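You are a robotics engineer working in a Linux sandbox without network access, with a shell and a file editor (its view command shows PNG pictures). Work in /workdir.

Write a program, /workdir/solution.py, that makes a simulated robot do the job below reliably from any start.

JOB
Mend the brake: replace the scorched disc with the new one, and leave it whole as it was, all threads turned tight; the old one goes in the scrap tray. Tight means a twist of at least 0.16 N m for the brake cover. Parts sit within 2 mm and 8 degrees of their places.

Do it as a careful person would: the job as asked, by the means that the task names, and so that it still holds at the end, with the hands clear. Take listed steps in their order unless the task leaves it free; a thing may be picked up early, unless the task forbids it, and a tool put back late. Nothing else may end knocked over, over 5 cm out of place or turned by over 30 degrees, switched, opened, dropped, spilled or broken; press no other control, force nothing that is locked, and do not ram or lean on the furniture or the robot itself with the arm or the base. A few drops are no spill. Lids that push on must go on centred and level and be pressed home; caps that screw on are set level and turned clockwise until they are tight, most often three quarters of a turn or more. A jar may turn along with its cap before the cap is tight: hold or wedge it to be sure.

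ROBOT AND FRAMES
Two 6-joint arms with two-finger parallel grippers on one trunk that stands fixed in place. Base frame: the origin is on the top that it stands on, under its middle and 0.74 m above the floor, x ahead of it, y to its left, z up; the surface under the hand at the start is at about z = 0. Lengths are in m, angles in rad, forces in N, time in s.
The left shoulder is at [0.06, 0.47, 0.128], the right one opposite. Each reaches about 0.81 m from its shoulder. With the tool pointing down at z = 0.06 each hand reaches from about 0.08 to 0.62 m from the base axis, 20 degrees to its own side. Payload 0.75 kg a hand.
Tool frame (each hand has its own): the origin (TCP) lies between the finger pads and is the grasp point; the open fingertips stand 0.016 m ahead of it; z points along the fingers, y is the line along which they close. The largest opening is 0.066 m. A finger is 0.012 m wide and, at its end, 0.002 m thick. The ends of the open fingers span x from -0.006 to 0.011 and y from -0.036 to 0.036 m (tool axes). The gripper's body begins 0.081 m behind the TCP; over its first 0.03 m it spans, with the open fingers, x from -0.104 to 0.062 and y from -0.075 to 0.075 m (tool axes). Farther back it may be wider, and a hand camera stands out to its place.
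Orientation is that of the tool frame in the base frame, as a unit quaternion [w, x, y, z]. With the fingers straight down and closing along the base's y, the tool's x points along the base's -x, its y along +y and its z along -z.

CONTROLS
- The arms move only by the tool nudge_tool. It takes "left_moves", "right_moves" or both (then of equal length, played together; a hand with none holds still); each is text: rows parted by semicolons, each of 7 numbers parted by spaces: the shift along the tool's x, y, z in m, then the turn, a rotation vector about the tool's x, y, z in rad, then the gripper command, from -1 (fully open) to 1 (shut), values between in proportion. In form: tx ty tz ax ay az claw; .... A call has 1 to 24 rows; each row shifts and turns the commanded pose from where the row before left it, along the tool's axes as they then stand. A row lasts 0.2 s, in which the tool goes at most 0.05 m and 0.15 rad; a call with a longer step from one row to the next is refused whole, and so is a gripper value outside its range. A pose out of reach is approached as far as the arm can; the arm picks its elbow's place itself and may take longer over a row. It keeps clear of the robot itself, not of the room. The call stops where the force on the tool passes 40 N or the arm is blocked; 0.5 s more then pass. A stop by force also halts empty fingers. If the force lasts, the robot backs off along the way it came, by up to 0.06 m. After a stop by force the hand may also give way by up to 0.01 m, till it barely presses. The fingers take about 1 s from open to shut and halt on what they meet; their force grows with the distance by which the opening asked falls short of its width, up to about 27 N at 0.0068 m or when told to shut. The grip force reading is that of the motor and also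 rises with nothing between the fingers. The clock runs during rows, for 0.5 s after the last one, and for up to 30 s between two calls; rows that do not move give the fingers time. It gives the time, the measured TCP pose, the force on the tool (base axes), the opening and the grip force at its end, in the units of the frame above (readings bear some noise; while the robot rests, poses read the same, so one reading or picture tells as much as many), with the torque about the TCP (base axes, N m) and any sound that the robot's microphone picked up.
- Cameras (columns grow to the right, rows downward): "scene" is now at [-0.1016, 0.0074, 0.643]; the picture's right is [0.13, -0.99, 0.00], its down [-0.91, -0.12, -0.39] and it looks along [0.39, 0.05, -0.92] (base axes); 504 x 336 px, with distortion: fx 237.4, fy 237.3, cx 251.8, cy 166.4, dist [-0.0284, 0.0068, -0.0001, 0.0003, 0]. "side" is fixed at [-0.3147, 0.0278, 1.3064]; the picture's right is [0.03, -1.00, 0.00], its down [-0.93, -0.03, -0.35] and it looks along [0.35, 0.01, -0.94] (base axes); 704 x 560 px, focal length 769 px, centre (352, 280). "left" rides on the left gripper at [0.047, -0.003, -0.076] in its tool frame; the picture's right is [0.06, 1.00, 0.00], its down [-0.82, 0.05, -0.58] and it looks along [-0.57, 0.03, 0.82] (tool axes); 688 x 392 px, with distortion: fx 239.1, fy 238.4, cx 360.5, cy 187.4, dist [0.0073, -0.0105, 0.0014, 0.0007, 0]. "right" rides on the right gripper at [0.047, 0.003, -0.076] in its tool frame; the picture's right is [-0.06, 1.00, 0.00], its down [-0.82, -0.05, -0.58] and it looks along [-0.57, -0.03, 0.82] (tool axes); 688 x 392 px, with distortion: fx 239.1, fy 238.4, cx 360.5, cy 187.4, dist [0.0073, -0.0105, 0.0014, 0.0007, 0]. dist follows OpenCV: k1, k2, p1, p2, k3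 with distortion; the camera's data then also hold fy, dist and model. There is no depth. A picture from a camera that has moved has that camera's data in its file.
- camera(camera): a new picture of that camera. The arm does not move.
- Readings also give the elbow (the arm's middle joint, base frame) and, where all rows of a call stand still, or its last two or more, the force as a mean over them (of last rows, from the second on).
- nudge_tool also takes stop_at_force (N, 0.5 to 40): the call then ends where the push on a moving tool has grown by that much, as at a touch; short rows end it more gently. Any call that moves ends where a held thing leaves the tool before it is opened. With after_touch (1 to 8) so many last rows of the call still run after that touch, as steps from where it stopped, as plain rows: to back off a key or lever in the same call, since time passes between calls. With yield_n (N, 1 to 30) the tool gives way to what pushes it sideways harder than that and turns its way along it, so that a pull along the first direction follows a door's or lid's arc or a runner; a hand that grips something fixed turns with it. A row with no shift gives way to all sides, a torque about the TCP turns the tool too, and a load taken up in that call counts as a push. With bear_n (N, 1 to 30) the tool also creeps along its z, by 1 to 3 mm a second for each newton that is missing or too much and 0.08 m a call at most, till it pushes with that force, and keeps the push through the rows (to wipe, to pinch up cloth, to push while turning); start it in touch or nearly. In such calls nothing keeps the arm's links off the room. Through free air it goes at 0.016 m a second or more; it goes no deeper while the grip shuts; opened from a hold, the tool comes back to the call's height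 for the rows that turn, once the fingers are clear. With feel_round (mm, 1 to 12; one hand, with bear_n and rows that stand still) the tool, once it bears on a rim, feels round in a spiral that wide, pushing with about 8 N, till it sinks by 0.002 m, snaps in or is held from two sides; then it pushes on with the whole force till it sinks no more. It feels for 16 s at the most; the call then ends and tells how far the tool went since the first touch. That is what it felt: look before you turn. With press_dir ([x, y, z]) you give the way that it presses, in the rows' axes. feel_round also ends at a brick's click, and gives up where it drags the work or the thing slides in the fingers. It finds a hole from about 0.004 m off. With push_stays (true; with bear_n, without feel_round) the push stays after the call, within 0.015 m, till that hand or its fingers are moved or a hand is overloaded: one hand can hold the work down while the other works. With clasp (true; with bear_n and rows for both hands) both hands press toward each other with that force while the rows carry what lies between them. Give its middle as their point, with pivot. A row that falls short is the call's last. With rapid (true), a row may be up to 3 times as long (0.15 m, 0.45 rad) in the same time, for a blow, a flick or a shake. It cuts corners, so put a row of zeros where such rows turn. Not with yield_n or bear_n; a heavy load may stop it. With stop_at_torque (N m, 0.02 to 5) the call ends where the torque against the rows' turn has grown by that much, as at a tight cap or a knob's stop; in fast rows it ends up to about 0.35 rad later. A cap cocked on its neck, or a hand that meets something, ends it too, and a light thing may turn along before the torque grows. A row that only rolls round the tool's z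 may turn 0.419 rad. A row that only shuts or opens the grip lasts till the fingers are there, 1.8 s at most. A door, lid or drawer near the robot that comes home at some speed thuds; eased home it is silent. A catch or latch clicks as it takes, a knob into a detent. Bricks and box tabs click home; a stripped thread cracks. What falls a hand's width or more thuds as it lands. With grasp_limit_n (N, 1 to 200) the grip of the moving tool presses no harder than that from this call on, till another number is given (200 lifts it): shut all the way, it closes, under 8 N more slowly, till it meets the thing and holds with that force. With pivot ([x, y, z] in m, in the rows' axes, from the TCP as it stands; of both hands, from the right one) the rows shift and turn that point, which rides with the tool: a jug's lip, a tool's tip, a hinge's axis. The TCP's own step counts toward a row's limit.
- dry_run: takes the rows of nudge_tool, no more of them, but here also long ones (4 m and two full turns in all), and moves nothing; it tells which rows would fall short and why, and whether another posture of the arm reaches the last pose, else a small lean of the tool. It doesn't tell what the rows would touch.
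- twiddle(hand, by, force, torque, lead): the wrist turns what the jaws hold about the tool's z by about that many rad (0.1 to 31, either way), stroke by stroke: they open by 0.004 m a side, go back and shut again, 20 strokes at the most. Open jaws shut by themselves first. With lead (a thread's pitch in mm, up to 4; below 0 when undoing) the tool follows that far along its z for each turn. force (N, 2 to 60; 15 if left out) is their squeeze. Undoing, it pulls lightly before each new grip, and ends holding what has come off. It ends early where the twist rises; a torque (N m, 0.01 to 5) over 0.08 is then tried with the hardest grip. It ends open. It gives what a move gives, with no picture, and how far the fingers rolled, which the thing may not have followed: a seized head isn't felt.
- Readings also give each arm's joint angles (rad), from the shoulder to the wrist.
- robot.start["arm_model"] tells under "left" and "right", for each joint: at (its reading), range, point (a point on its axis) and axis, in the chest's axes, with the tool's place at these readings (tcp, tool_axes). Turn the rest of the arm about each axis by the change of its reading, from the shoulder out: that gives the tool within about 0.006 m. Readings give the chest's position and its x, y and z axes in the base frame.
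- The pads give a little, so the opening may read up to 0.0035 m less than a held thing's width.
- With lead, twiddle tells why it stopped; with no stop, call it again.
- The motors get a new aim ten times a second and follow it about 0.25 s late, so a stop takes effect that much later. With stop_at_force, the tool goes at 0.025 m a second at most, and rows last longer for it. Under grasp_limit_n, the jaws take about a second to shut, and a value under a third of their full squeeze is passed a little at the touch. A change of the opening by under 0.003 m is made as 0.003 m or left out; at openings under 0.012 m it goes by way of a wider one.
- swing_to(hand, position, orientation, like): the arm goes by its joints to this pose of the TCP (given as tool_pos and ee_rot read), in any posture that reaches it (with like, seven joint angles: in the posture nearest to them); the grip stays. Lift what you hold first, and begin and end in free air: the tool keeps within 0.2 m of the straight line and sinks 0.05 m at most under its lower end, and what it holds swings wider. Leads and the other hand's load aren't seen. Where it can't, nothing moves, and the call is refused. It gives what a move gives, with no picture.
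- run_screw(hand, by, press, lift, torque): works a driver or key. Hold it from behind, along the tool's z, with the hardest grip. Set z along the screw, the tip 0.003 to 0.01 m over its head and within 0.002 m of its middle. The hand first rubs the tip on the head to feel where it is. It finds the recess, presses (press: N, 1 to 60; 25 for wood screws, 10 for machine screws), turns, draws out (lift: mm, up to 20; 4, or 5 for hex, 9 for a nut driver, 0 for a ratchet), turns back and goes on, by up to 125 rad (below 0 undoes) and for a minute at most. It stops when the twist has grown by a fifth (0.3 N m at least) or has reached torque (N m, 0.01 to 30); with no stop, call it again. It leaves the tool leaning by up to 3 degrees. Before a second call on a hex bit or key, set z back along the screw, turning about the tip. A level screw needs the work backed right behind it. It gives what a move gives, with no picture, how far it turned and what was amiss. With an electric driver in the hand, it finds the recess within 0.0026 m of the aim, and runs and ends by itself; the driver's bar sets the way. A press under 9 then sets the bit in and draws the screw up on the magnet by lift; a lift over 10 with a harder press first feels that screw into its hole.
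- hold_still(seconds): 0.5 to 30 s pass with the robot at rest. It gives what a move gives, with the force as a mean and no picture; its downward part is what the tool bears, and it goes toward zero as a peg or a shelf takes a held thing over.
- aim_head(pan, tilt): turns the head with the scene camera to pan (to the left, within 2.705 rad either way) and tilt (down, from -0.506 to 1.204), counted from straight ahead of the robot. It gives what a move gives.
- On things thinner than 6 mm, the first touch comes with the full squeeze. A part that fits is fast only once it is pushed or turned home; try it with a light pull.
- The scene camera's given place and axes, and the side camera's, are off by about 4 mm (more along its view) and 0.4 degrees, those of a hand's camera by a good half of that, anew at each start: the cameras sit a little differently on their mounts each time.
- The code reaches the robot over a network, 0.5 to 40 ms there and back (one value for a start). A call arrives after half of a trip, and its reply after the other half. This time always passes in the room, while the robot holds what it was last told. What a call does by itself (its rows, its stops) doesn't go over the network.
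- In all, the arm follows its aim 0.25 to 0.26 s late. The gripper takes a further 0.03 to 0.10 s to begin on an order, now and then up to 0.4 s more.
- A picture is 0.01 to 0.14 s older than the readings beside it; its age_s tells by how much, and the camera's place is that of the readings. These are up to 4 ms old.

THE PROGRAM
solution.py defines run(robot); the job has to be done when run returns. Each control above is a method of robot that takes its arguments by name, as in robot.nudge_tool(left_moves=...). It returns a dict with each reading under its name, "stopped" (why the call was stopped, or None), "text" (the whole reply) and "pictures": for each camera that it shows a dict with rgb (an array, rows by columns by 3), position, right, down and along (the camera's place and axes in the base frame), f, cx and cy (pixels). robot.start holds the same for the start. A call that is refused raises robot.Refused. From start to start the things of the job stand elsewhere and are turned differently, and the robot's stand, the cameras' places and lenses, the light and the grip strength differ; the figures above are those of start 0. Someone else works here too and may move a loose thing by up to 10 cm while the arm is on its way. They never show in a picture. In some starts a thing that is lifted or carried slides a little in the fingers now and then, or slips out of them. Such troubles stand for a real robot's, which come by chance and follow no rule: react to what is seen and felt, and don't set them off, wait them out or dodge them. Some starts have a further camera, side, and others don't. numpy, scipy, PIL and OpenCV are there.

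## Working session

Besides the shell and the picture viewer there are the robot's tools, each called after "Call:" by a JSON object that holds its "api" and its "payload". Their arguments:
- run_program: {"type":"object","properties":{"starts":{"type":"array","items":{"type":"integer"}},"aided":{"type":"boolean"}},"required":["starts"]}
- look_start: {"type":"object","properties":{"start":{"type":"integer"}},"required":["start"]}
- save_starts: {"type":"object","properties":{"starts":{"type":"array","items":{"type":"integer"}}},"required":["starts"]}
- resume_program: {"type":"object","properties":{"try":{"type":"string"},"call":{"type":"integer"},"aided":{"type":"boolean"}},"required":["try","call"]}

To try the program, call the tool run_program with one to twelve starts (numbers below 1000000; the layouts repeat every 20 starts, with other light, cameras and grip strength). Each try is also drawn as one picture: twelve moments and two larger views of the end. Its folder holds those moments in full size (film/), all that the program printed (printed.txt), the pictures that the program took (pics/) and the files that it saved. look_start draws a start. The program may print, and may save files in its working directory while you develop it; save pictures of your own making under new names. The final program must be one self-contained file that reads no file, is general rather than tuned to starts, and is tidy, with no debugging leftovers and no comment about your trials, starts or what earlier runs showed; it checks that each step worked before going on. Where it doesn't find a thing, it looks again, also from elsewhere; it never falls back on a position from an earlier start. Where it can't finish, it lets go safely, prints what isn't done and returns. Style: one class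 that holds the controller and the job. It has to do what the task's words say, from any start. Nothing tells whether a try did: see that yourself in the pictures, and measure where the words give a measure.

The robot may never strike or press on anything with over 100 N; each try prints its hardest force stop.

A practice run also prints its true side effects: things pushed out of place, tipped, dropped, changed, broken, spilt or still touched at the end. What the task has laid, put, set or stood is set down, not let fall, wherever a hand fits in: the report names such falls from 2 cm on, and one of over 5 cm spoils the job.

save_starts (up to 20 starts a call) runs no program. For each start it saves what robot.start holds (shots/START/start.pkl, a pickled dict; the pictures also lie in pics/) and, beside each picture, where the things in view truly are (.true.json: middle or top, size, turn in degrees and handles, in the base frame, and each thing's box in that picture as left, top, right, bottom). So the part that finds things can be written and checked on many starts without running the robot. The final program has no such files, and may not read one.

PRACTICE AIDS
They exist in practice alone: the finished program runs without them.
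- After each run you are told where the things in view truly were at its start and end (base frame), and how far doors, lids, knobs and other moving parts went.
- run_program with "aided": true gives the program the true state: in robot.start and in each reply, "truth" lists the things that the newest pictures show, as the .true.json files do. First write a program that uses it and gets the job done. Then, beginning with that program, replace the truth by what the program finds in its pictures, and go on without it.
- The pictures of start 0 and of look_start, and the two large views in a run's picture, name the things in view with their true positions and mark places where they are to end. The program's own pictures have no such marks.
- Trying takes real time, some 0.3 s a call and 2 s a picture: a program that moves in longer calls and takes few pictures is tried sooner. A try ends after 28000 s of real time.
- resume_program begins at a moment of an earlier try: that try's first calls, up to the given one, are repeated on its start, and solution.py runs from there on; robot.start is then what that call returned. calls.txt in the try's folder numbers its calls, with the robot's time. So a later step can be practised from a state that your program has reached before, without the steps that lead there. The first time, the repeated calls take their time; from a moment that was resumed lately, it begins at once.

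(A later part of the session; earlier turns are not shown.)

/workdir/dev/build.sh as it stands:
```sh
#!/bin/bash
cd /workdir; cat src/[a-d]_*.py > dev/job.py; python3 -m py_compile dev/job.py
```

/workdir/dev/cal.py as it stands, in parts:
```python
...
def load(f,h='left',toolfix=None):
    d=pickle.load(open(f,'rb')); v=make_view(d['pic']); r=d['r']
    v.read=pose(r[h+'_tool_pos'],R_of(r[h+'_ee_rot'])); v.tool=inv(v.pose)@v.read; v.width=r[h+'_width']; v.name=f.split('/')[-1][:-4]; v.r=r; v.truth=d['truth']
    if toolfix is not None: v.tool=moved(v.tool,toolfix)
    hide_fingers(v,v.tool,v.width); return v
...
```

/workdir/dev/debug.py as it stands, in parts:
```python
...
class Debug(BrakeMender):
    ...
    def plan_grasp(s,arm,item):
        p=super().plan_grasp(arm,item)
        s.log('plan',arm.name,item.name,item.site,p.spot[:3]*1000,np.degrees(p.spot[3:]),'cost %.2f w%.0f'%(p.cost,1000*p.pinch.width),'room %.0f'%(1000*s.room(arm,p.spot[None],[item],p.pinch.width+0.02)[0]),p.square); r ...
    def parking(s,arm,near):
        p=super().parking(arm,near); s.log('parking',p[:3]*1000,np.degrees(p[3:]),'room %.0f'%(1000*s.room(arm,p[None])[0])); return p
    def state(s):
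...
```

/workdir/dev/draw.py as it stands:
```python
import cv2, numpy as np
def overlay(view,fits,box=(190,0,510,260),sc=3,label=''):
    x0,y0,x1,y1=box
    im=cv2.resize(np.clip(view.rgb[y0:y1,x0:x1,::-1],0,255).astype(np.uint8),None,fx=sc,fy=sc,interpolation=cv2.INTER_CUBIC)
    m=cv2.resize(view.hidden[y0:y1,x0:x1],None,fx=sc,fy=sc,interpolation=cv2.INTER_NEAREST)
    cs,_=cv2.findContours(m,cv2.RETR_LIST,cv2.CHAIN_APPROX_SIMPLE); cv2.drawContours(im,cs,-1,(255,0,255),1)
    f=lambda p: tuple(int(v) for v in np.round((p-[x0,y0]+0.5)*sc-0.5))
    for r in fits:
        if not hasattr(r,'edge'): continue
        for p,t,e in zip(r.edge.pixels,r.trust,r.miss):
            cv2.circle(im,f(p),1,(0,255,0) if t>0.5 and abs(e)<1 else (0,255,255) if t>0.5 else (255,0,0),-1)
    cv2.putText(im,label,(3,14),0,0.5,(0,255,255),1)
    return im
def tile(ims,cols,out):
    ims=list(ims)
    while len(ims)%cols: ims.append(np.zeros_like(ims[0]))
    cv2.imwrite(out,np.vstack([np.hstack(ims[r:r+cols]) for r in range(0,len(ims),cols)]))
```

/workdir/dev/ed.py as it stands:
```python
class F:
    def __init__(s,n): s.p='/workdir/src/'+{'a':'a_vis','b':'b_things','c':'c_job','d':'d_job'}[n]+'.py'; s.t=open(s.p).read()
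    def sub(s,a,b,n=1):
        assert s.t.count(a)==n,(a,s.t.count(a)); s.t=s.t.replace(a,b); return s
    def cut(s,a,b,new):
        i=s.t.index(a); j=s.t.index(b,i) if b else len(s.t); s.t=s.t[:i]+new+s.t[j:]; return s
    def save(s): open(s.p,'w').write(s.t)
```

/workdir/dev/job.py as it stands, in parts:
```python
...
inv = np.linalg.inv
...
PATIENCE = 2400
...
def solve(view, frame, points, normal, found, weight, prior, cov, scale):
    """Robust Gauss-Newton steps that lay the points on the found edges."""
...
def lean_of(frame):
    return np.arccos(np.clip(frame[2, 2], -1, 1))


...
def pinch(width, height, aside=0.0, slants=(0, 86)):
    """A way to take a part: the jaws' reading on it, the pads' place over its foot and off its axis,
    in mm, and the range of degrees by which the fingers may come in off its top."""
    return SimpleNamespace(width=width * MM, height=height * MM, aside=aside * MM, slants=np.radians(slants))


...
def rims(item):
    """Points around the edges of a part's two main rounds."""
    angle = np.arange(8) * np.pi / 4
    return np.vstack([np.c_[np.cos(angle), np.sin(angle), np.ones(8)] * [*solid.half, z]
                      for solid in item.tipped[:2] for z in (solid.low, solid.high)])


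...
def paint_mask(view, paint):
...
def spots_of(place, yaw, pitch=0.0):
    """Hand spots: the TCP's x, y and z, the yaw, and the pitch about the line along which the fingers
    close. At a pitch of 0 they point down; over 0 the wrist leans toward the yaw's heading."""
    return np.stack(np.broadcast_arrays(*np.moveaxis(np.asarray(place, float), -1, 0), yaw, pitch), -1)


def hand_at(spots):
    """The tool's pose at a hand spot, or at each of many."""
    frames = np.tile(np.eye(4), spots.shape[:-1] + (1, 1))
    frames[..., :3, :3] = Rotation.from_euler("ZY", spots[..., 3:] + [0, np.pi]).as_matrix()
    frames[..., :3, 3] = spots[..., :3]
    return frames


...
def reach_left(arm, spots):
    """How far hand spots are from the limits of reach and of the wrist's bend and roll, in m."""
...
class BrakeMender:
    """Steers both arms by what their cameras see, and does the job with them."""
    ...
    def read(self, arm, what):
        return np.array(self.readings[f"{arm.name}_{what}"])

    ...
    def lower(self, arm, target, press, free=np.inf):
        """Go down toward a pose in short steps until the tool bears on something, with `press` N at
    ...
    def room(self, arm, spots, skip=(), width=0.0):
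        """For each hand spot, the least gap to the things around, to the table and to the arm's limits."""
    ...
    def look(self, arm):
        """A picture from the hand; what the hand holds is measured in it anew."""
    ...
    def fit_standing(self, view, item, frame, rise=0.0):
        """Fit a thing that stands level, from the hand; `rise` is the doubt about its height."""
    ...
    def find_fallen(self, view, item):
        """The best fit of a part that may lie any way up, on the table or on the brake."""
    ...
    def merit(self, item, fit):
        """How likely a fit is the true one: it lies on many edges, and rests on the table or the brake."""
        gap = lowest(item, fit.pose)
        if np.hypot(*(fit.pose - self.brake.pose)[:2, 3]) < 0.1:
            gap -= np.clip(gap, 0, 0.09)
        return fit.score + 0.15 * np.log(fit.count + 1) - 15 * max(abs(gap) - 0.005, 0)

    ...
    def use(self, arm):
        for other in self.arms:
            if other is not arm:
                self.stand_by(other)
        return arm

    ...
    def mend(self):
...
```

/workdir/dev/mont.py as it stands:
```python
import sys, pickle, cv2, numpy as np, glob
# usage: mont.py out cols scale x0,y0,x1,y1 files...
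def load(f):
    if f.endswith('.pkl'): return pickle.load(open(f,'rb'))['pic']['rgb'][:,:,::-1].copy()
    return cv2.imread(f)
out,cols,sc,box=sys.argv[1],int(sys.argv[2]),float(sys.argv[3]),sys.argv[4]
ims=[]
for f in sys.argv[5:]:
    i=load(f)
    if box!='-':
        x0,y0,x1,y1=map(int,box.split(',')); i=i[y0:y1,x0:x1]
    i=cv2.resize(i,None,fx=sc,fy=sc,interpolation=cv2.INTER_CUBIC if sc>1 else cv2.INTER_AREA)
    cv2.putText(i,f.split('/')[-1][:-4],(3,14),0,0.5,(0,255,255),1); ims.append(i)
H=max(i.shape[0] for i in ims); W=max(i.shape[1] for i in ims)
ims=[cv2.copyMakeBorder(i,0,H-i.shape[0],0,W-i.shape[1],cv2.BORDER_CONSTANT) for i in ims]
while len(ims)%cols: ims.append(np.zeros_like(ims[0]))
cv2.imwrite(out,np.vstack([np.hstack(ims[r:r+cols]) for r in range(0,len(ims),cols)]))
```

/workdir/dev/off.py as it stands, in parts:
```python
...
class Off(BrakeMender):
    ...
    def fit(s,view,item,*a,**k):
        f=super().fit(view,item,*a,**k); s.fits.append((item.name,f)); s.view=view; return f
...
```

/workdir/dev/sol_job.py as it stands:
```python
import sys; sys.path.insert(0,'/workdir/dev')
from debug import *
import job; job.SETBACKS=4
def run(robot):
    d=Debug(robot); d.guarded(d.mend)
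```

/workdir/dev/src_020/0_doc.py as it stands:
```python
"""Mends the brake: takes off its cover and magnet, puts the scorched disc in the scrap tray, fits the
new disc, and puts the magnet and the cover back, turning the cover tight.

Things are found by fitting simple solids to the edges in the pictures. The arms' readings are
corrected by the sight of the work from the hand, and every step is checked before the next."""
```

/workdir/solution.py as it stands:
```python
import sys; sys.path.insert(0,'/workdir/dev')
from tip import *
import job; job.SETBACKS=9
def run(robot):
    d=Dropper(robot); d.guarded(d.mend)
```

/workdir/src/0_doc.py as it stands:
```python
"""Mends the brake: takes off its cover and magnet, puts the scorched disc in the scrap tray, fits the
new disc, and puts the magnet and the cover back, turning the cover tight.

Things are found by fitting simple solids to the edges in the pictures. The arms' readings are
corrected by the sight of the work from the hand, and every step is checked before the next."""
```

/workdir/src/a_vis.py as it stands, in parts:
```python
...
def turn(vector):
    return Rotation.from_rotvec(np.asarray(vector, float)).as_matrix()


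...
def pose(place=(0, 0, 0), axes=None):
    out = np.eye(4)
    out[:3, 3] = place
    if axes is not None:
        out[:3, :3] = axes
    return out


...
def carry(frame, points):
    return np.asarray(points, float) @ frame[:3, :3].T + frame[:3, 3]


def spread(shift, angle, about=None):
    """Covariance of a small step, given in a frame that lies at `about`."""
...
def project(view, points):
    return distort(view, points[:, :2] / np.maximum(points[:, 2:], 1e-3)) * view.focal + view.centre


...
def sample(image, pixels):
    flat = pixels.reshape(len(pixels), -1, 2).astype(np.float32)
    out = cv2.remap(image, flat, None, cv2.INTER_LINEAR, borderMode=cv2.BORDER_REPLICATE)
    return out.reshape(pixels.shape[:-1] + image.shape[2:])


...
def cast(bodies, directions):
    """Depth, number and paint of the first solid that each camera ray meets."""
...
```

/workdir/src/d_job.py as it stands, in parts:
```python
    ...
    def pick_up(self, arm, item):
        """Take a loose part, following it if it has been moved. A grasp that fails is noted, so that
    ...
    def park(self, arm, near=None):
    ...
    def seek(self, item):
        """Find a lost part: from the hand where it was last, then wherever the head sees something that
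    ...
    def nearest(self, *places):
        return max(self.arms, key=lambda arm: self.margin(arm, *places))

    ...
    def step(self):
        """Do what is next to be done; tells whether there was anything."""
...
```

View /workdir/v/m.png

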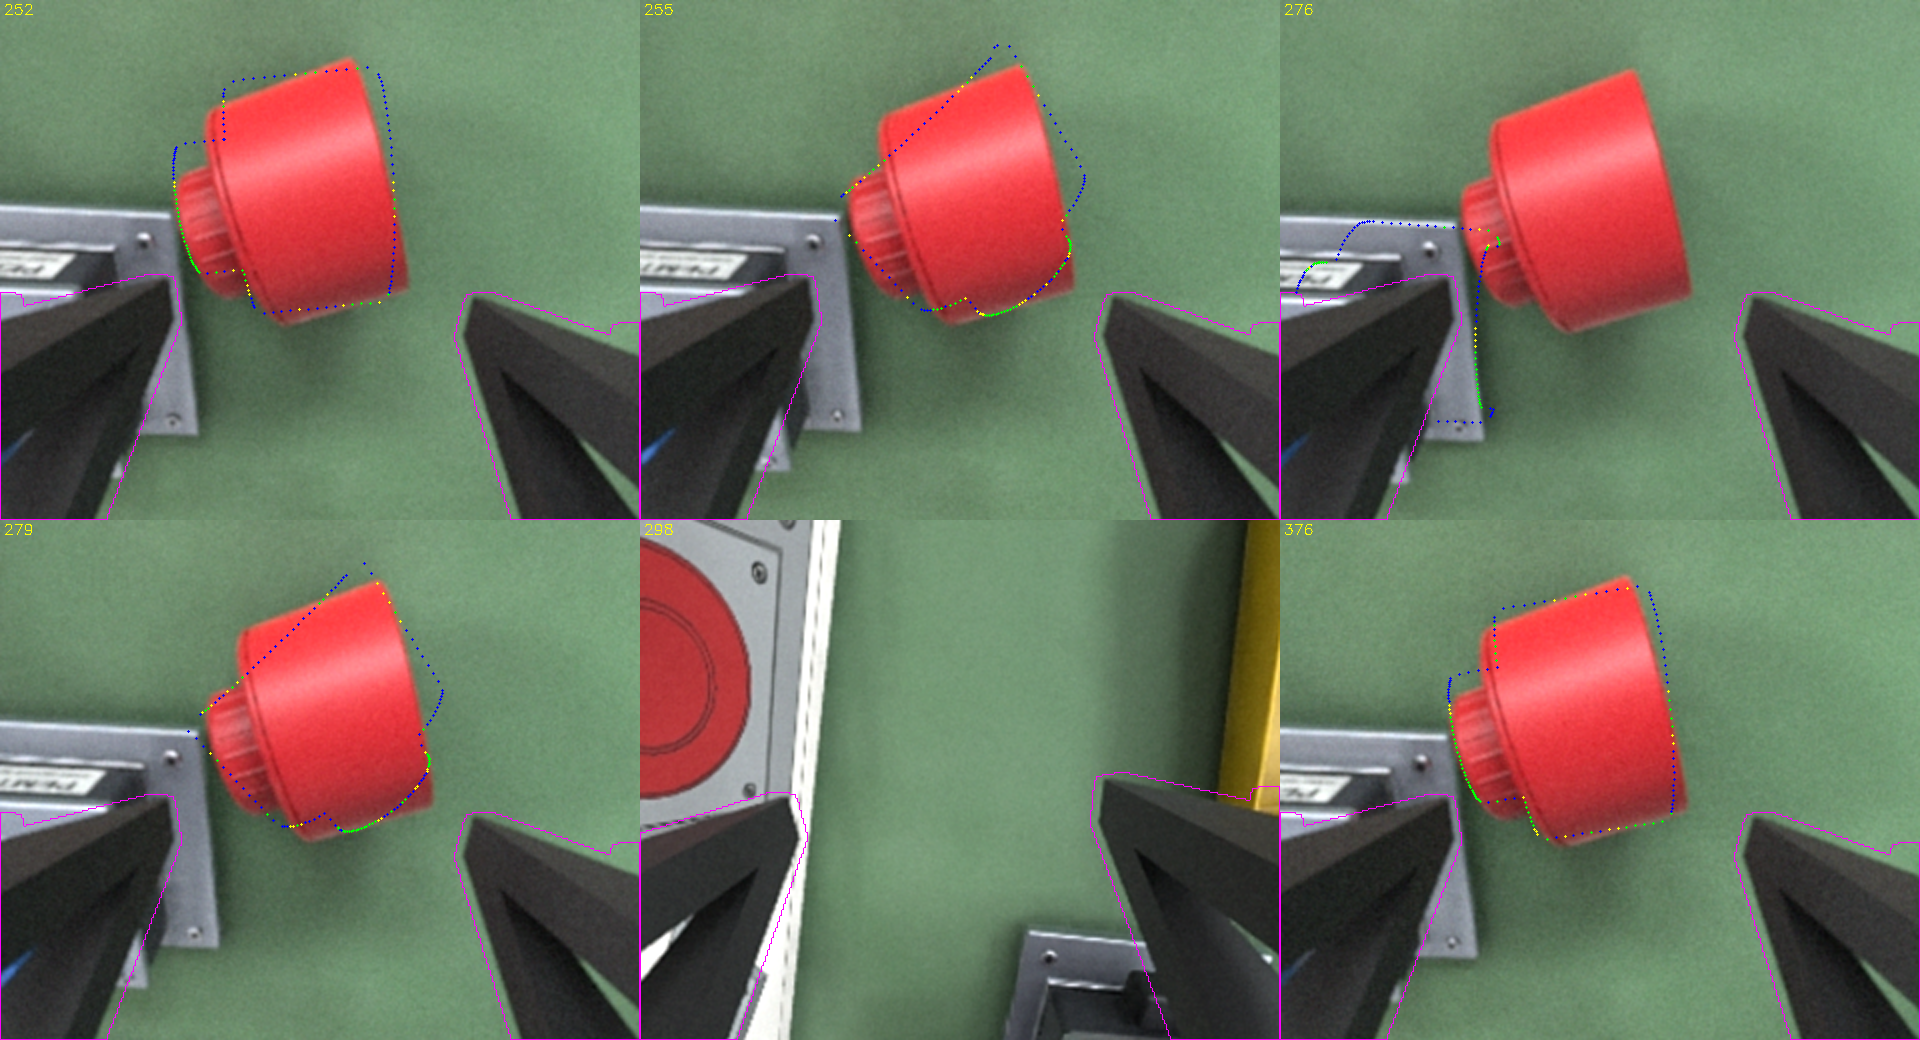

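```bash
cd /workdir; python3 dev/mont.py v/m.png 3 0.7 - runs/028_start63/o/0{242,367,290,264,287,353}.jpg
```

```text
(no output)
```

View /workdir/v/m.png

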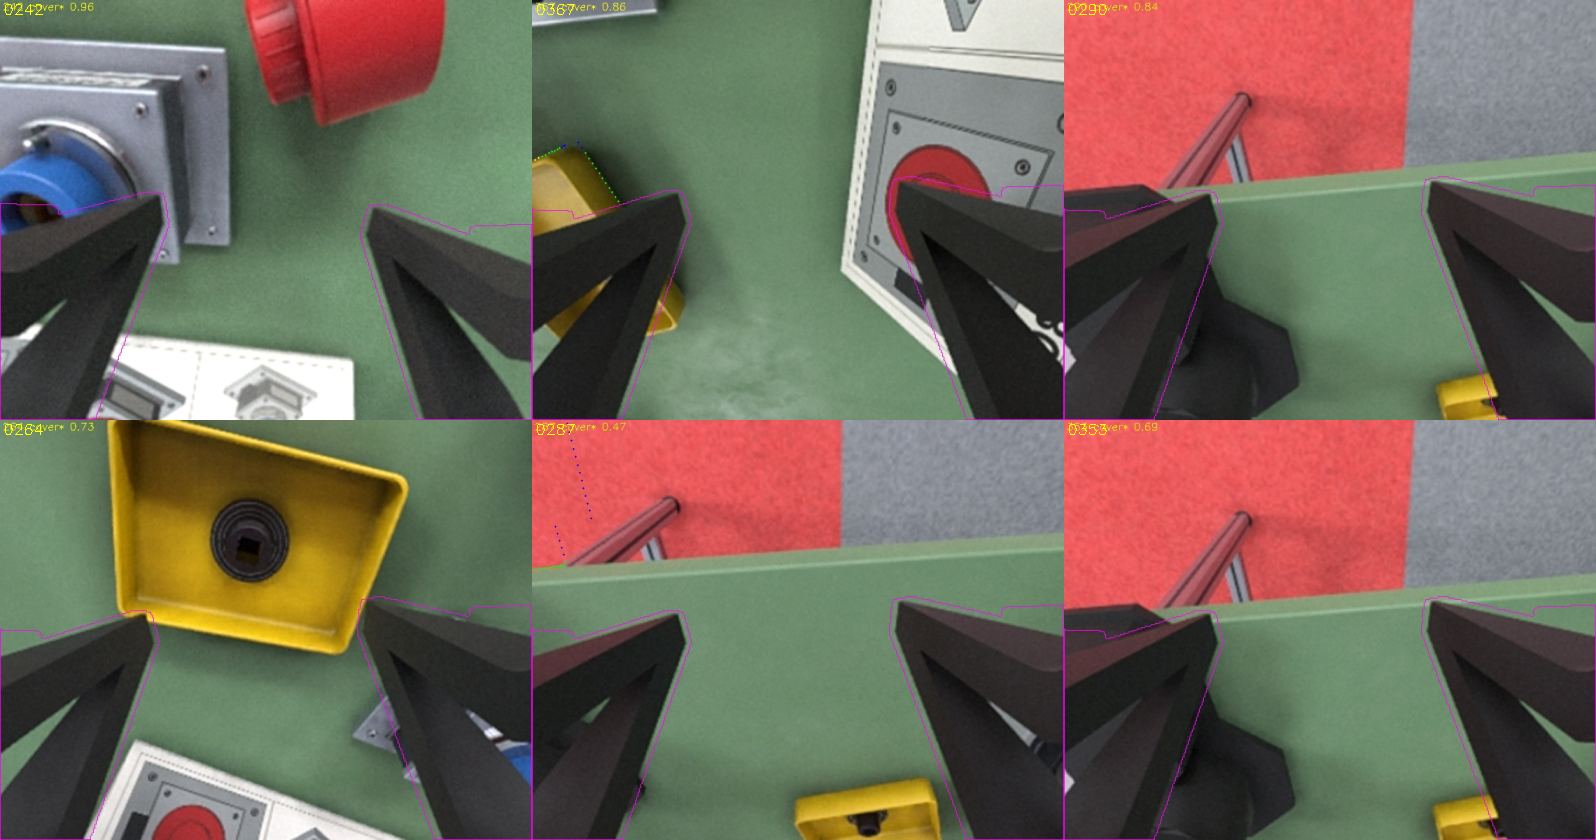

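```bash
cd /workdir; cp -r src dev/src_028; cat > /tmp/e.py <<'E'
import sys; sys.path.insert(0,'/workdir/dev')
from ed import F
F('b').sub('''def on_plane(view, pixels, height):''','''def colour_share(view, mask, item, frame):
    """The share of a part's painted faces that lie on the mask of its colour."""
    frame, middle = inv(view.pose) @ frame, np.array([0, 0, item.height / 2])
    points = carry(frame, middle + 0.75 * (rims(item) - middle))
    pixels = project(view, points)
    painted = cast([(item.tipped, frame)], points / points[:, 2:])[2] == item.paint
    painted &= sample(view.hidden, pixels) == 0
    return (sample(mask, pixels)[painted].sum() + 1) / (painted.sum() + 2)


def on_plane(view, pixels, height):''').sub("pinch(3, 7, 35, (125, 180))","pinch(4, 7, 35, (125, 180))").save()
F('c').cut("        fits = [self.fit_standing(view, item, frame, rise) for frame, flat, rise in starts if flat]","    def merit(",
'''        own = paint_mask(view, item.paint)

        def ranked(fits):
            fits = [fit for fit in fits if fit.count > 20 and colour_share(view, own, item, fit.pose) > 0.3]
            return sorted(fits, key=lambda fit: -self.merit(item, fit))

        fits = [self.fit_standing(view, item, frame, rise) for frame, flat, rise in starts if flat]
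        if item.site == "askew":
            fits.append(self.fit(view, item, item.pose, spread(0.005, [0.05, 0.05, 0.001], centre), 16))
        fits = ranked(fits)
        if not fits or fits[0].score < 0.85:
            fits = ranked(fits + [self.fit(view, item, frame, loose, 16) for frame, flat, _ in starts if not flat])
        if fits and fits[0].score < 0.85:
            spins = [pose(axes=turn([0, 0, angle])) for angle in (-0.25, 0, 0.25)]
            pivots = [(pose((fit.pose @ centre)[:3, 3]), fit.pose) for fit in fits[:4]]
            fits = ranked(fits + [self.fit(view, item, pivot @ spin @ inv(pivot) @ frame, loose, 13)
                                  for pivot, frame in pivots for spin in spins])
        return fits[0] if fits else SimpleNamespace(score=0.0)

''').sub('''        return abs(self.read(arm, "width") - arm.pinch.width) < 0.0035''','''        return abs(self.read(arm, "width") - arm.pinch.width) < min(0.0035, 0.6 * arm.pinch.width)''').save()
E
python3 /tmp/e.py; dev/build.sh
cat > dev/t_reg.py <<'E'
"""replay every find_fallen picture of some runs"""
import sys; sys.path.insert(0,'/workdir/dev')
from off import *
import re,os
from multiprocessing import Pool
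NAMES={'cover':'brake cover','magnet':'brake magnet','scorched disc':'scorched disc','new disc':'disc'}
START=pickle.load(open(glob.glob('/workdir/shots/*/start.pkl')[0],'rb'))
def one(a):
    path,name=a
    try: o=Off(path)
    except Exception as e: return None
    o.fixtures=BrakeMender(type('R',(),{'start':START})).fixtures
    item=[t for t in o.things if t.name==name][0]; o.arm.load=None
    if item.site!='askew': item.site='lost'
    if item in o.stack: o.stack.remove(item)
    T=o.truth.get(NAMES[name])
    if not T: return None
    view=o.look(o.arm); t=time.time(); f=o.find_fallen(view,item); t=time.time()-t
    c=carry(inv(view.pose),[T['centre']]); px=project(view,c)[0]
    vis=c[0,2]>0.03 and 30<px[0]<658 and 25<px[1]<360 and view.hidden[int(px[1]),int(px[0])]==0
    r=dict(path=path,name=name,vis=bool(vis),dist=float(c[0,2]),T=T['tilt'],sc=f.score,t=t,n=0,d=0,L=0,cs=0)
    if f.score>0:
        r.update(n=int(f.count),d=float(np.linalg.norm(carry(f.pose,[0,0,item.height/2])-T['centre'])),L=float(np.degrees(lean_of(f.pose))))
        if 'colour_share' in globals(): r['cs']=float(colour_share(view,paint_mask(view,item.paint),item,f.pose))
    return r
if __name__=='__main__':
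    jobs=[]
    for g in sys.argv[2:]:
      for d in sorted(glob.glob(g)):
        seen={}
        for l in open(d+'/log.txt'):
            m=re.match(r'\s*(\d+)\s+fallen (cover|magnet|new disc|scorched disc).*?(T\(.*\))?$',l)
            if m:
                k=(m.group(2),m.group(3)); seen[k]=seen.get(k,0)+1
                if seen[k]<=5: jobs.append(('%s/o/%04d.pkl'%(d,int(m.group(1))),m.group(2)))
    print(len(jobs),'jobs',flush=True)
    with Pool(2) as p: R=[r for r in p.map(one,jobs,4) if r]
    pickle.dump(R,open(sys.argv[1],'wb'))
E
cat > dev/t_sum.py <<'E'
import pickle,sys,collections
R=pickle.load(open(sys.argv[1],'rb')); C=collections.Counter()
for r in R:
    acc=r['sc']>=0.6 and r['n']>=45; ok=r['d']<0.025 and abs(r['L']-r['T'])<12
    k='good' if acc and ok else 'FALSE' if acc else ('near' if r['sc']>0.4 and r['d']<0.03 else 'decoy' if r['sc']>0.4 else 'MISS' if r['vis'] else 'unseen')
    C[k]+=1
    if k in sys.argv[2:]: print(k,r['path'][5:-4],r['name'],'T%d L%d sc%.2f n%d d%.0f cs%.2f z%.2f'%(r['T'],r['L'],r['sc'],r['n'],1000*r['d'],r['cs'],r['dist']),r['vis'])
print(dict(C),'time %.1f'%(sum(r['t'] for r in R)/len(R)))
E
export OMP_NUM_THREADS=1 OPENBLAS_NUM_THREADS=1; time timeout 560 python3 dev/t_reg.py /tmp/r1.pkl 'runs/02[678]_*'; python3 dev/t_sum.py /tmp/r1.pkl FALSE MISS decoy near
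```

```text
242 jobs
near 027_start60/o/0210 scorched disc T121 L138 sc1.00 n26 d13 cs0.91 z0.18 True
decoy 027_start60/o/0220 scorched disc T121 L111 sc0.74 n23 d477 cs0.32 z0.09 False
FALSE 027_start60/o/0225 scorched disc T121 L84 sc1.00 n45 d11 cs0.71 z0.18 True
FALSE 027_start60/o/0232 scorched disc T121 L132 sc0.91 n47 d168 cs0.62 z0.18 True
FALSE 027_start60/o/0239 scorched disc T121 L85 sc1.00 n45 d10 cs0.71 z0.18 True
FALSE 027_start62/o/0146 scorched disc T180 L156 sc0.73 n49 d9 cs0.94 z0.19 True
FALSE 027_start62/o/0172 scorched disc T180 L159 sc0.77 n47 d7 cs0.94 z0.19 True
decoy 027_start63/o/0306 cover T180 L110 sc0.54 n55 d48 cs0.97 z0.23 True
near 027_start63/o/0342 cover T180 L110 sc0.54 n59 d19 cs0.96 z0.22 True
MISS 027_start63/o/0345 cover T180 L0 sc0.00 n0 d0 cs0.00 z0.16 True
MISS 027_start63/o/0380 cover T130 L104 sc0.25 n40 d25 cs0.50 z0.20 True
FALSE 027_start63/o/0406 cover T180 L127 sc0.60 n56 d599 cs0.95 z0.14 False
decoy 027_start63/o/0413 cover T180 L67 sc0.59 n40 d645 cs0.97 z0.13 False
FALSE 027_start63/o/0434 cover T180 L145 sc0.74 n105 d16 cs0.50 z0.15 False
near 027_start64/o/0091 cover T130 L10 sc0.69 n31 d7 cs0.88 z0.20 False
near 027_start65/o/0137 scorched disc T121 L125 sc0.88 n34 d7 cs0.92 z0.22 False
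near 027_start65/o/0188 scorched disc T121 L118 sc0.55 n50 d6 cs0.78 z0.12 True
near 027_start65/o/0235 scorched disc T121 L119 sc0.53 n53 d3 cs0.71 z0.14 True
near 027_start65/o/0278 scorched disc T119 L128 sc0.88 n30 d10 cs0.94 z0.19 True
near 027_start68/o/0162 scorched disc T0 L139 sc0.44 n47 d25 cs0.32 z0.15 True
decoy 027_start69/o/0117 magnet T29 L27 sc0.99 n27 d87 cs0.50 z0.16 False
near 027_start69/o/0135 magnet T29 L5 sc0.52 n54 d28 cs0.50 z0.09 False
near 027_start69/o/0169 scorched disc T0 L70 sc0.70 n34 d15 cs0.35 z0.15 True
decoy 027_start69/o/0193 scorched disc T0 L94 sc0.80 n28 d64 cs0.48 z0.08 False
decoy 027_start69/o/0197 scorched disc T0 L141 sc0.72 n39 d31 cs0.35 z0.12 False
near 028_start62/o/0115 cover T90 L103 sc0.56 n55 d5 cs0.97 z0.15 True
FALSE 028_start65/o/0166 magnet T9 L173 sc0.69 n45 d15 cs0.50 z0.15 False
FALSE 028_start70/o/0123 magnet T96 L83 sc0.74 n104 d7 cs0.96 z0.14 True
near 028_start70/o/0169 magnet T90 L84 sc0.60 n67 d8 cs0.96 z0.16 True
MISS 028_start70/o/0189 magnet T91 L126 sc0.38 n23 d208 cs0.50 z0.16 True
near 028_start70/o/0217 magnet T91 L92 sc0.92 n23 d10 cs0.50 z0.16 True
near 028_start72/o/0260 scorched disc T155 L135 sc0.59 n45 d6 cs0.90 z0.19 True
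FALSE 028_start72/o/0263 scorched disc T155 L142 sc0.81 n90 d5 cs0.94 z0.18 True
near 028_start72/o/0271 scorched disc T155 L110 sc0.60 n43 d23 cs0.65 z0.14 True
FALSE 028_start72/o/0277 scorched disc T155 L19 sc0.66 n84 d17 cs0.97 z0.18 True
near 028_start72/o/0280 scorched disc T155 L157 sc0.57 n74 d1 cs0.82 z0.18 True
{'good': 178, 'unseen': 28, 'near': 16, 'decoy': 6, 'FALSE': 11, 'MISS': 3} time 2.1
real	4m18.758s
user	8m27.362s
sys	0m2.374s
```

```bash
cd /workdir; cat > /tmp/e.py <<'E'
import sys; sys.path.insert(0,'/workdir/dev')
from ed import F
d=F('d')
d.sub('''        if not self.lower(arm, hand_at(spot - [0, 0, 0.02, 0, 0]), 8):
            raise''','''        if not self.lower(arm, hand_at(spot - [0, 0, 0.02 if arm.square else 0.01, 0, 0]), 8) and arm.square:
            raise''')
d.sub('''        best = cost.argmin()
        return SimpleNamespace(spot=spots[best], cost=cost[best], pinch=hold, square=square[best])''',
'''        best = cost.argmin()
        cramped = self.room(arm, spots[[best]], [item], hold.width + 0.02)[0] < -0.008
        return SimpleNamespace(spot=spots[best], cost=cost[best], pinch=hold, square=square[best], cramped=cramped)''')
d.sub('''            if abs(self.read(arm, "width") - plan.pinch.width - 0.02) > 0.008:''','''            if plan.cramped:
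                raise RuntimeError(f"there is no room to take the {item.name}")
            if abs(self.read(arm, "width") - plan.pinch.width - 0.02) > 0.008:''')
d.sub('''    def parking(self, arm, near):
        """A hand spot at which the held part stands up, or else lies on its side, where the table is
        bare and there is room to take it up again."""''','''    def parking(self, arm, taker):
        """A hand spot at which the held part stands up, or else lies on its side, where the table is
        bare and the taker has room to take it up again."""''')
d.sub('''        reach = reach_left(arm, spots + [0, 0, 0.06, 0, 0])
''','''        reach = np.minimum(reach_left(arm, spots + [0, 0, 0.06, 0, 0]), self.margins(taker, spots))
        near = self.brake.pose[:2, 3] + [0, 0.1 * taker.side]
''')
d.sub('''    def park(self, arm, near=None):
        item = arm.load
        spot = self.parking(arm, self.brake.pose[:2, 3] + [0, 0.1 * arm.side] if near is None else near)
''','''    def park(self, arm, taker=None):
        item = arm.load
        spot = self.parking(arm, taker or arm)
''')
d.cut("    def margin(self, arm, *places):","    def nearest(",'''    def margins(self, arm, places):
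        """How easily the hand comes over each of these places, in m."""
        places = np.array([[*place[:2], 0.12] for place in places])
        off = places - arm.points[1]
        return reach_left(arm, spots_of(places, np.arctan2(off[:, 1], off[:, 0])))

    def margin(self, arm, *places):
        return self.margins(arm, places).min()

''')
d.cut("        elif arm is None:\n            costs","        elif arm.square or item is self.old_disc:",'''        elif arm is None:
            arm = self.taker(item, there)
            neighbour = self.neighbour(item)
            if neighbour is not None and self.plan_grasp(arm, item).cramped:
                item, arm = neighbour, self.taker(neighbour, there)
            self.pick_up(self.use(arm), item)
        elif self.margin(arm, there) < 0:
            self.park(arm, self.nearest(there))
''')
d.sub('''    def bring(self, item, put, goal):
        """Take a part with the arm that is best placed, and put it away. It is set down on the way
        if the hand holds it askew, or if only the other arm reaches its goal."""''','''    def taker(self, item, there):
        """The arm that is best placed to take a loose part to a place."""
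        return min(self.arms, key=lambda arm: self.plan_grasp(arm, item).cost + 3 * (self.margin(arm, there) < 0)
                   - 10 * self.margin(arm, item.pose[:3, 3], there))

    def neighbour(self, item):
        """A part that stands close by, if there is one."""
        return next((other for other in (self.cover, self.magnet, self.new_disc) if other is not item
                     and other.site == "table" and np.hypot(*(other.pose - item.pose)[:2, 3]) < 0.1), None)

    def bring(self, item, put, goal):
        """Take a part with the arm that is best placed, and put it away; a neighbour that is in the way
        is taken first. It is set down on the way if the hand holds it askew, or if only the other arm
        reaches its goal."""''')
d.sub('''        if lost:
            self.seek(lost[0])
''','''        if lost:
            self.searches += 1
            self.seek(lost[0])
            self.searches = 0
''')
d.sub('''        while self.readings["time_s"] < PATIENCE and self.step():''','''        while self.readings["time_s"] < PATIENCE and self.searches < SEARCHES and self.step():''')
d.save()
F('c').sub("        self.tight = False\n","        self.tight = False\n        self.searches = 0\n").save()
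F('a').sub("SETBACKS = 24\n","SETBACKS = 24\nSEARCHES = 3\n").save()
E
python3 /tmp/e.py; dev/build.sh; sed -i 's/def parking(s,arm,near):/def parking(s,arm,taker):/; s/p=super().parking(arm,near)/p=super().parking(arm,taker)/' dev/debug.py; cp dev/sol_job.py solution.py; sed -i 's/SETBACKS=4/SETBACKS=10/' solution.py dev/sol_job.py; cat runs/020_start36/printed.txt | head
```

```text
Setback: the fingers missed the magnet
Setback: the fingers missed the magnet
Setback: the fingers missed the magnet
Setback: the fingers missed the magnet
Setback: the fingers missed the magnet
Setback: the fingers missed the magnet
Setback: the fingers missed the magnet
Setback: the fingers missed the magnet
Setback: the fingers missed the magnet
Setback: the fingers missed the magnet
```

Call:
{"api": "run_program", "payload": {"starts": [36,55,73,74,75,76,77,78,79,80,81,82], "aided": true}}

```text
start 36: the program ran to its end; ended at 473 s after 377 calls; force stops 0; side effects: none; picture: runs/029_start36/film.png
truly, at the start (base frame, m): disc middle [0.098, 0.108, 0.011], turned -1.0 degrees; brake cover middle [0.155, -0.03, 0.086], turned -90.0 degrees; brake tray top [0.116, -0.238, 0.004], turned -103.0 degrees; brake leaflet middle [0.357, 0.079, 0.133], turned -95.0 degrees; scrap tray middle [0.116, -0.238, 0.014], turned -103.0 degrees
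truly, at the end (base frame, m): disc middle [0.155, -0.03, 0.072], turned -90.0 degrees; brake cover middle [0.155, -0.03, 0.086], turned -86.0 degrees; scorched disc middle [0.115, -0.236, 0.015], turned -101.0 degrees; brake tray top [0.116, -0.236, 0.004], turned -103.0 degrees; scrap tray middle [0.116, -0.236, 0.014], turned -103.0 degrees; brake leaflet middle [0.357, 0.079, 0.133], turned -95.0 degrees
The brake is mended.
calls 377 real 418

start 55: the program ran to its end; ended at 447 s after 357 calls; force stops 0; side effects: none; picture: runs/029_start55/film.png
truly, at the start (base frame, m): disc middle [0.208, 0.104, 0.011], turned 47.0 degrees; brake cover middle [0.155, -0.08, 0.086], turned -90.0 degrees; brake tray top [0.08, -0.239, 0.004], turned -104.0 degrees; brake leaflet middle [0.416, -0.189, 0.133], turned -94.0 degrees; scrap tray middle [0.08, -0.239, 0.014], turned -104.0 degrees
truly, at the end (base frame, m): disc middle [0.155, -0.08, 0.072], turned 0.0 degrees; brake cover middle [0.155, -0.08, 0.086], turned -99.0 degrees; scorched disc middle [0.079, -0.24, 0.015], turned -101.0 degrees; brake tray top [0.08, -0.239, 0.004], turned -104.0 degrees; scrap tray middle [0.08, -0.239, 0.014], turned -104.0 degrees; brake leaflet middle [0.416, -0.189, 0.133], turned -94.0 degrees
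Setback: the magnet left the fingers
The brake is mended.
calls 357 real 404

start 73: the program ran to its end; ended at 429 s after 350 calls; force stops 0; side effects: none; picture: runs/029_start73/film.png
truly, at the start (base frame, m): disc middle [0.143, 0.278, 0.011], turned 13.0 degrees; brake cover middle [0.155, 0.07, 0.086], turned -90.0 degrees; brake tray top [0.142, -0.149, 0.004], turned -72.0 degrees; brake leaflet middle [0.334, -0.06, 0.133], turned -93.0 degrees; scrap tray middle [0.142, -0.149, 0.014], turned -72.0 degrees
truly, at the end (base frame, m): disc middle [0.155, 0.07, 0.072], turned 90.0 degrees; brake cover middle [0.155, 0.07, 0.086], turned 66.0 degrees; scorched disc middle [0.144, -0.147, 0.015], turned -73.0 degrees; brake tray top [0.142, -0.148, 0.004], turned -72.0 degrees; scrap tray middle [0.142, -0.148, 0.014], turned -72.0 degrees; brake leaflet middle [0.334, -0.06, 0.133], turned -93.0 degrees
The brake is mended.
calls 350 real 375

start 74: the program ran to its end; ended at 444 s after 366 calls; force stops 0; side effects: none; picture: runs/029_start74/film.png
truly, at the start (base frame, m): disc middle [0.055, 0.13, 0.011], turned 29.0 degrees; brake cover middle [0.255, 0.02, 0.086], turned -90.0 degrees; brake tray top [0.258, -0.173, 0.004], turned -101.0 degrees; brake leaflet middle [0.454, 0.02, 0.133], turned -91.0 degrees; scrap tray middle [0.258, -0.173, 0.014], turned -101.0 degrees
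truly, at the end (base frame, m): disc middle [0.255, 0.02, 0.072], turned 0.0 degrees; brake cover middle [0.255, 0.02, 0.086], turned 28.0 degrees; scorched disc middle [0.26, -0.173, 0.015], turned -101.0 degrees; brake tray top [0.258, -0.172, 0.004], turned -101.0 degrees; scrap tray middle [0.258, -0.172, 0.014], turned -101.0 degrees; brake leaflet middle [0.454, 0.02, 0.133], turned -91.0 degrees
The brake is mended.
calls 366 real 398

start 75: the program ran to its end; ended at 424 s after 340 calls; force stops 0; side effects: none; picture: runs/029_start75/film.png
truly, at the start (base frame, m): disc middle [0.208, 0.104, 0.011], turned 47.0 degrees; brake cover middle [0.155, -0.08, 0.086], turned -90.0 degrees; brake tray top [0.08, -0.239, 0.004], turned -104.0 degrees; brake leaflet middle [0.416, -0.189, 0.133], turned -94.0 degrees; scrap tray middle [0.08, -0.239, 0.014], turned -104.0 degrees
truly, at the end (base frame, m): disc middle [0.155, -0.08, 0.072], turned 0.0 degrees; brake cover middle [0.155, -0.08, 0.086], turned -100.0 degrees; scorched disc middle [0.078, -0.24, 0.015], turned -100.0 degrees; brake tray top [0.08, -0.239, 0.004], turned -104.0 degrees; scrap tray middle [0.08, -0.239, 0.014], turned -104.0 degrees; brake leaflet middle [0.416, -0.189, 0.133], turned -94.0 degrees
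The brake is mended.
calls 340 real 376

start 76: the program ran to its end; ended at 426 s after 341 calls; force stops 0; side effects: none; picture: runs/029_start76/film.png
truly, at the start (base frame, m): disc middle [0.098, 0.108, 0.011], turned -1.0 degrees; brake cover middle [0.155, -0.03, 0.086], turned -90.0 degrees; brake tray top [0.116, -0.238, 0.004], turned -103.0 degrees; brake leaflet middle [0.357, 0.079, 0.133], turned -95.0 degrees; scrap tray middle [0.116, -0.238, 0.014], turned -103.0 degrees
truly, at the end (base frame, m): disc middle [0.155, -0.03, 0.072], turned 0.0 degrees; brake cover middle [0.155, -0.03, 0.086], turned -86.0 degrees; scorched disc middle [0.117, -0.238, 0.015], turned -102.0 degrees; brake tray top [0.116, -0.238, 0.004], turned -103.0 degrees; scrap tray middle [0.116, -0.238, 0.014], turned -103.0 degrees; brake leaflet middle [0.357, 0.079, 0.133], turned -95.0 degrees
The brake is mended.
calls 341 real 373

start 77: the program ran to its end; ended at 423 s after 346 calls; force stops 0; side effects: none; picture: runs/029_start77/film.png
truly, at the start (base frame, m): disc middle [0.176, 0.256, 0.011], turned 15.0 degrees; brake cover middle [0.155, 0.07, 0.086], turned -90.0 degrees; brake tray top [0.147, -0.135, 0.004], turned -117.0 degrees; brake leaflet middle [0.391, -0.007, 0.133], turned -88.0 degrees
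truly, at the end (base frame, m): disc middle [0.155, 0.07, 0.072], turned 90.0 degrees; brake cover middle [0.155, 0.07, 0.086], turned 68.0 degrees; scorched disc middle [0.147, -0.136, 0.015], turned -119.0 degrees; brake tray top [0.147, -0.135, 0.004], turned -117.0 degrees; scrap tray middle [0.147, -0.135, 0.014], turned -117.0 degrees; brake leaflet middle [0.391, -0.007, 0.133], turned -88.0 degrees
The brake is mended.
calls 346 real 381

start 78: the program ran to its end; ended at 424 s after 342 calls; force stops 0; side effects: none; picture: runs/029_start78/film.png
truly, at the start (base frame, m): disc middle [0.218, 0.203, 0.011], turned 42.0 degrees; brake cover middle [0.205, 0.02, 0.086], turned -90.0 degrees; brake tray top [0.288, -0.233, 0.004], turned -92.0 degrees; brake leaflet middle [0.426, 0.088, 0.133], turned -86.0 degrees; scrap tray middle [0.288, -0.233, 0.014], turned -92.0 degrees
truly, at the end (base frame, m): disc middle [0.205, 0.02, 0.072], turned 180.0 degrees; brake cover middle [0.205, 0.02, 0.086], turned 67.0 degrees; scorched disc middle [0.289, -0.232, 0.015], turned -89.0 degrees; brake tray top [0.288, -0.233, 0.004], turned -92.0 degrees; scrap tray middle [0.288, -0.233, 0.014], turned -92.0 degrees; brake leaflet middle [0.426, 0.088, 0.133], turned -86.0 degrees
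The brake is mended.
calls 342 real 376

start 79: the program ran to its end; ended at 459 s after 366 calls; force stops 0; side effects: none; picture: runs/029_start79/film.png
truly, at the start (base frame, m): disc middle [0.16, 0.22, 0.011], turned 170.0 degrees; brake cover middle [0.205, 0.02, 0.086], turned -90.0 degrees; brake tray top [0.063, -0.174, 0.004], turned -99.0 degrees; brake leaflet middle [0.43, 0.124, 0.133], turned -77.0 degrees; scrap tray middle [0.063, -0.174, 0.014], turned -99.0 degrees
truly, at the end (base frame, m): disc middle [0.205, 0.02, 0.072], turned 177.0 degrees; brake cover middle [0.205, 0.02, 0.086], turned 64.0 degrees; scorched disc middle [0.062, -0.172, 0.015], turned -102.0 degrees; brake tray top [0.063, -0.174, 0.004], turned -99.0 degrees; scrap tray middle [0.063, -0.174, 0.014], turned -99.0 degrees; brake leaflet middle [0.43, 0.124, 0.133], turned -77.0 degrees
The brake is mended.
calls 366 real 402

start 80: the program ran to its end; ended at 423 s after 344 calls; force stops 0; side effects: none; picture: runs/029_start80/film.png
truly, at the start (base frame, m): disc middle [0.059, 0.17, 0.011], turned 77.0 degrees; brake cover middle [0.205, 0.07, 0.086], turned -90.0 degrees; brake tray top [0.136, -0.147, 0.004], turned -106.0 degrees; brake leaflet middle [0.486, 0.053, 0.133], turned -101.0 degrees; scrap tray middle [0.136, -0.147, 0.014], turned -106.0 degrees
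truly, at the end (base frame, m): disc middle [0.205, 0.07, 0.072], turned 90.0 degrees; brake cover middle [0.205, 0.07, 0.086], turned 42.0 degrees; scorched disc middle [0.136, -0.145, 0.015], turned -100.0 degrees; brake tray top [0.136, -0.147, 0.004], turned -106.0 degrees; scrap tray middle [0.136, -0.147, 0.014], turned -106.0 degrees; brake leaflet middle [0.486, 0.053, 0.133], turned -101.0 degrees
The brake is mended.
calls 344 real 373

start 81: the program ran to its end; ended at 470 s after 386 calls; force stops 0; side effects: none; picture: runs/029_start81/film.png
truly, at the start (base frame, m): disc middle [0.292, 0.144, 0.011], turned 61.0 degrees; brake cover middle [0.255, 0.02, 0.086], turned -90.0 degrees; brake tray top [0.158, -0.181, 0.004], turned -115.0 degrees; brake leaflet middle [0.518, 0.121, 0.133], turned -84.0 degrees; scrap tray middle [0.158, -0.181, 0.014], turned -115.0 degrees
truly, at the end (base frame, m): disc middle [0.255, 0.02, 0.072], turned 180.0 degrees; brake cover middle [0.255, 0.02, 0.086], turned -4.0 degrees; scorched disc middle [0.155, -0.184, 0.015], turned -104.0 degrees; brake tray top [0.158, -0.181, 0.004], turned -115.0 degrees; scrap tray middle [0.158, -0.181, 0.014], turned -115.0 degrees; brake leaflet middle [0.518, 0.121, 0.133], turned -84.0 degrees
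The brake is mended.
calls 386 real 411

start 82: the program ran to its end; ended at 453 s after 367 calls; force stops 0; side effects: none; picture: runs/029_start82/film.png
truly, at the start (base frame, m): disc middle [0.146, 0.113, 0.011], turned -116.0 degrees; brake cover middle [0.255, 0.02, 0.086], turned -90.0 degrees; brake tray top [0.17, -0.147, 0.004], turned -91.0 degrees; brake leaflet middle [0.43, 0.125, 0.133], turned -83.0 degrees; scrap tray middle [0.17, -0.147, 0.014], turned -91.0 degrees
truly, at the end (base frame, m): disc middle [0.255, 0.02, 0.072], turned -90.0 degrees; brake cover middle [0.255, 0.02, 0.086], turned 40.0 degrees; scorched disc middle [0.169, -0.148, 0.015], turned -93.0 degrees; brake tray top [0.17, -0.147, 0.004], turned -91.0 degrees; scrap tray middle [0.17, -0.147, 0.014], turned -91.0 degrees; brake leaflet middle [0.43, 0.125, 0.133], turned -83.0 degrees
The brake is mended.
calls 367 real 394
```

```bash
cd /workdir; cat > /tmp/e.py <<'E'
import sys; sys.path.insert(0,'/workdir/dev')
from ed import F
F('a').sub('''    return SimpleNamespace(pose=frame, cov=after, score=np.average(good, weights=edge.weight),
                           count=good.sum(), edge=edge, found=found, trust=trust, miss=miss)''',
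'''    return SimpleNamespace(pose=frame, score=np.average(good, weights=edge.weight), count=good.sum())''').sub(
"    out = SimpleNamespace(pose=frame, cov=cov, score=0.0, count=0)\n","    unseen = SimpleNamespace(pose=frame, score=0.0, count=0)\n").sub("            return out\n        if reach","            return unseen\n        if reach").sub(
'''        frame, after, miss = solve(view, frame, edge.points, edge.normal, found, trust * edge.weight,
                                   prior, cov, 0.45 * reach if reach else search / 4)''','''        frame, miss = solve(view, frame, edge.points, edge.normal, found, trust * edge.weight,
                            prior, cov, 0.45 * reach if reach else search / 4)''').sub("    return frame, inv(info), miss","    return frame, miss").sub("        frame, _, miss = solve(","        frame, miss = solve(").sub(
'''def outline(solid, eye, counts=None):''','''def outline(solid, eye):''').sub('''    if counts is None:
        counts = (int(np.clip(solid.half.sum() / 0.0016, 3 if solid.round else 6, 26)), int((solid.high - solid.low) / 0.003))
    per_side, upright = counts
''','''    per_side = int(np.clip(solid.half.sum() / 0.0016, 3 if solid.round else 6, 26))
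    upright = int((solid.high - solid.low) / 0.003)
''').sub('''        points.append(np.c_[posts * solid.half + solid.at, np.full(len(posts), solid.low + share * (solid.high - solid.low))])
''','''        z = solid.low + share * (solid.high - solid.low)
        points.append(np.c_[posts * solid.half + solid.at, np.full(len(posts), z)])
''').sub("np.vstack(points), np.vstack(ways), counts","np.vstack(points), np.vstack(ways)").sub(
'''    return SimpleNamespace(index=index, owner=owner[index], points=points[index], pixels=pixels[index],
                           normal=normal[index], weight=weight[index], paints=paint[:2, good].T,
                           counts=[x[2] for x in lines])''','''    return SimpleNamespace(points=points[index], pixels=pixels[index], normal=normal[index], weight=weight[index],
                           paints=paint[:2, good].T)''').save()
E
python3 /tmp/e.py; grep -n "\.cov\b\|\.owner\|\.counts\|\.index\b" src/*.py
cat > dev/build.sh <<'E'
#!/bin/bash
cd /workdir; cat src/[a-d]_*.py | sed 's/count=good.sum())/count=good.sum(), edge=edge, found=found, trust=trust, miss=miss)/' > dev/job.py; python3 -m py_compile dev/job.py
E
cat > dev/final.sh <<'E'
#!/bin/bash
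cd /workdir; dev/build.sh; (cat src/0_doc.py src/[a-d]_*.py; printf '\n\ndef run(robot):\n    BrakeMender(robot).mend()\n') > solution.py; python3 -m py_compile solution.py; wc -l solution.py
E
dev/final.sh; awk 'length>120 {print FILENAME":"FNR": "$0}' src/*.py
python3 - <<'E'
import ast,re,collections
t=open('/workdir/solution.py').read(); tree=ast.parse(t)
words=collections.Counter(re.findall(r'[A-Za-z_]\w*',t))
for n in ast.walk(tree):
    if isinstance(n,ast.FunctionDef) and words[n.name]<2: print('unused fn',n.name)
    if isinstance(n,ast.keyword) and n.arg and words[n.arg]<2: print('unused kw',n.arg)
    if isinstance(n,ast.FunctionDef):
        st={x.id for x in ast.walk(n) if isinstance(x,ast.Name) and isinstance(x.ctx,ast.Store)}|{a.arg for a in n.args.args}
        ld={x.id for x in ast.walk(n) if isinstance(x,ast.Name) and isinstance(x.ctx,ast.Load)}
        u=st-ld-{'_','self'}
        if u: print('unused var',n.name,u)
for n in tree.body:
    if isinstance(n,ast.Assign):
        for x in ast.walk(n.targets[0]):
            if isinstance(x,ast.Name) and words[x.id]<2: print('unused const',x.id)
E
```

```text
1565 solution.py
src/b_things.py:61:     walls = [wall for i in (-1, 1) for wall in (block(YELLOW, 70, 3, 0, 28, y=47 * i), block(YELLOW, 3, 50, 0, 28, x=67 * i))]
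src/b_things.py:80:         part("scorched disc", old, old, BURNT, 23, 21, pinch(23.7, 14), pinch(44.5, 2, 0, (75, 180)), 121, 61, 2, (80, 74)),
src/c_job.py:249:                 shape = shape + [SimpleNamespace(**{**vars(solid), "low": solid.low + height, "high": solid.high + height,
src/c_job.py:255:         fit = track(view, shape, to_camera @ frame, cov, others, search, to_camera @ (frame if start is None else start),
src/c_job.py:285:             fit = self.fit(bare, self.brake, self.brake.pose, spread(0.008, 0.06, wrist), 14 if near else 54 + count, start)
src/d_job.py:43:         cost = np.maximum(*(self.hardship(arm, drawn_back(spots, back), [item], hold.width + 0.02) for back in (0, 0.05)))
src/d_job.py:207:         cost = np.hypot(*(spots[:, :2] - near).T) + 0.02 * np.abs(spots[:, 3]) + 4 * ((0.065 if stands else 0.11) - gap).clip(0)
src/d_job.py:293:             if tight and self.sight_seated(self.sight_brake(arm), self.cover) and self.cover.pose[2, 3] < self.cover.seat + 0.0015:
unused fn __init__
unused kw borderMode
unused kw default
unused kw weights
unused kw prepend
unused kw stop_at_torque
```

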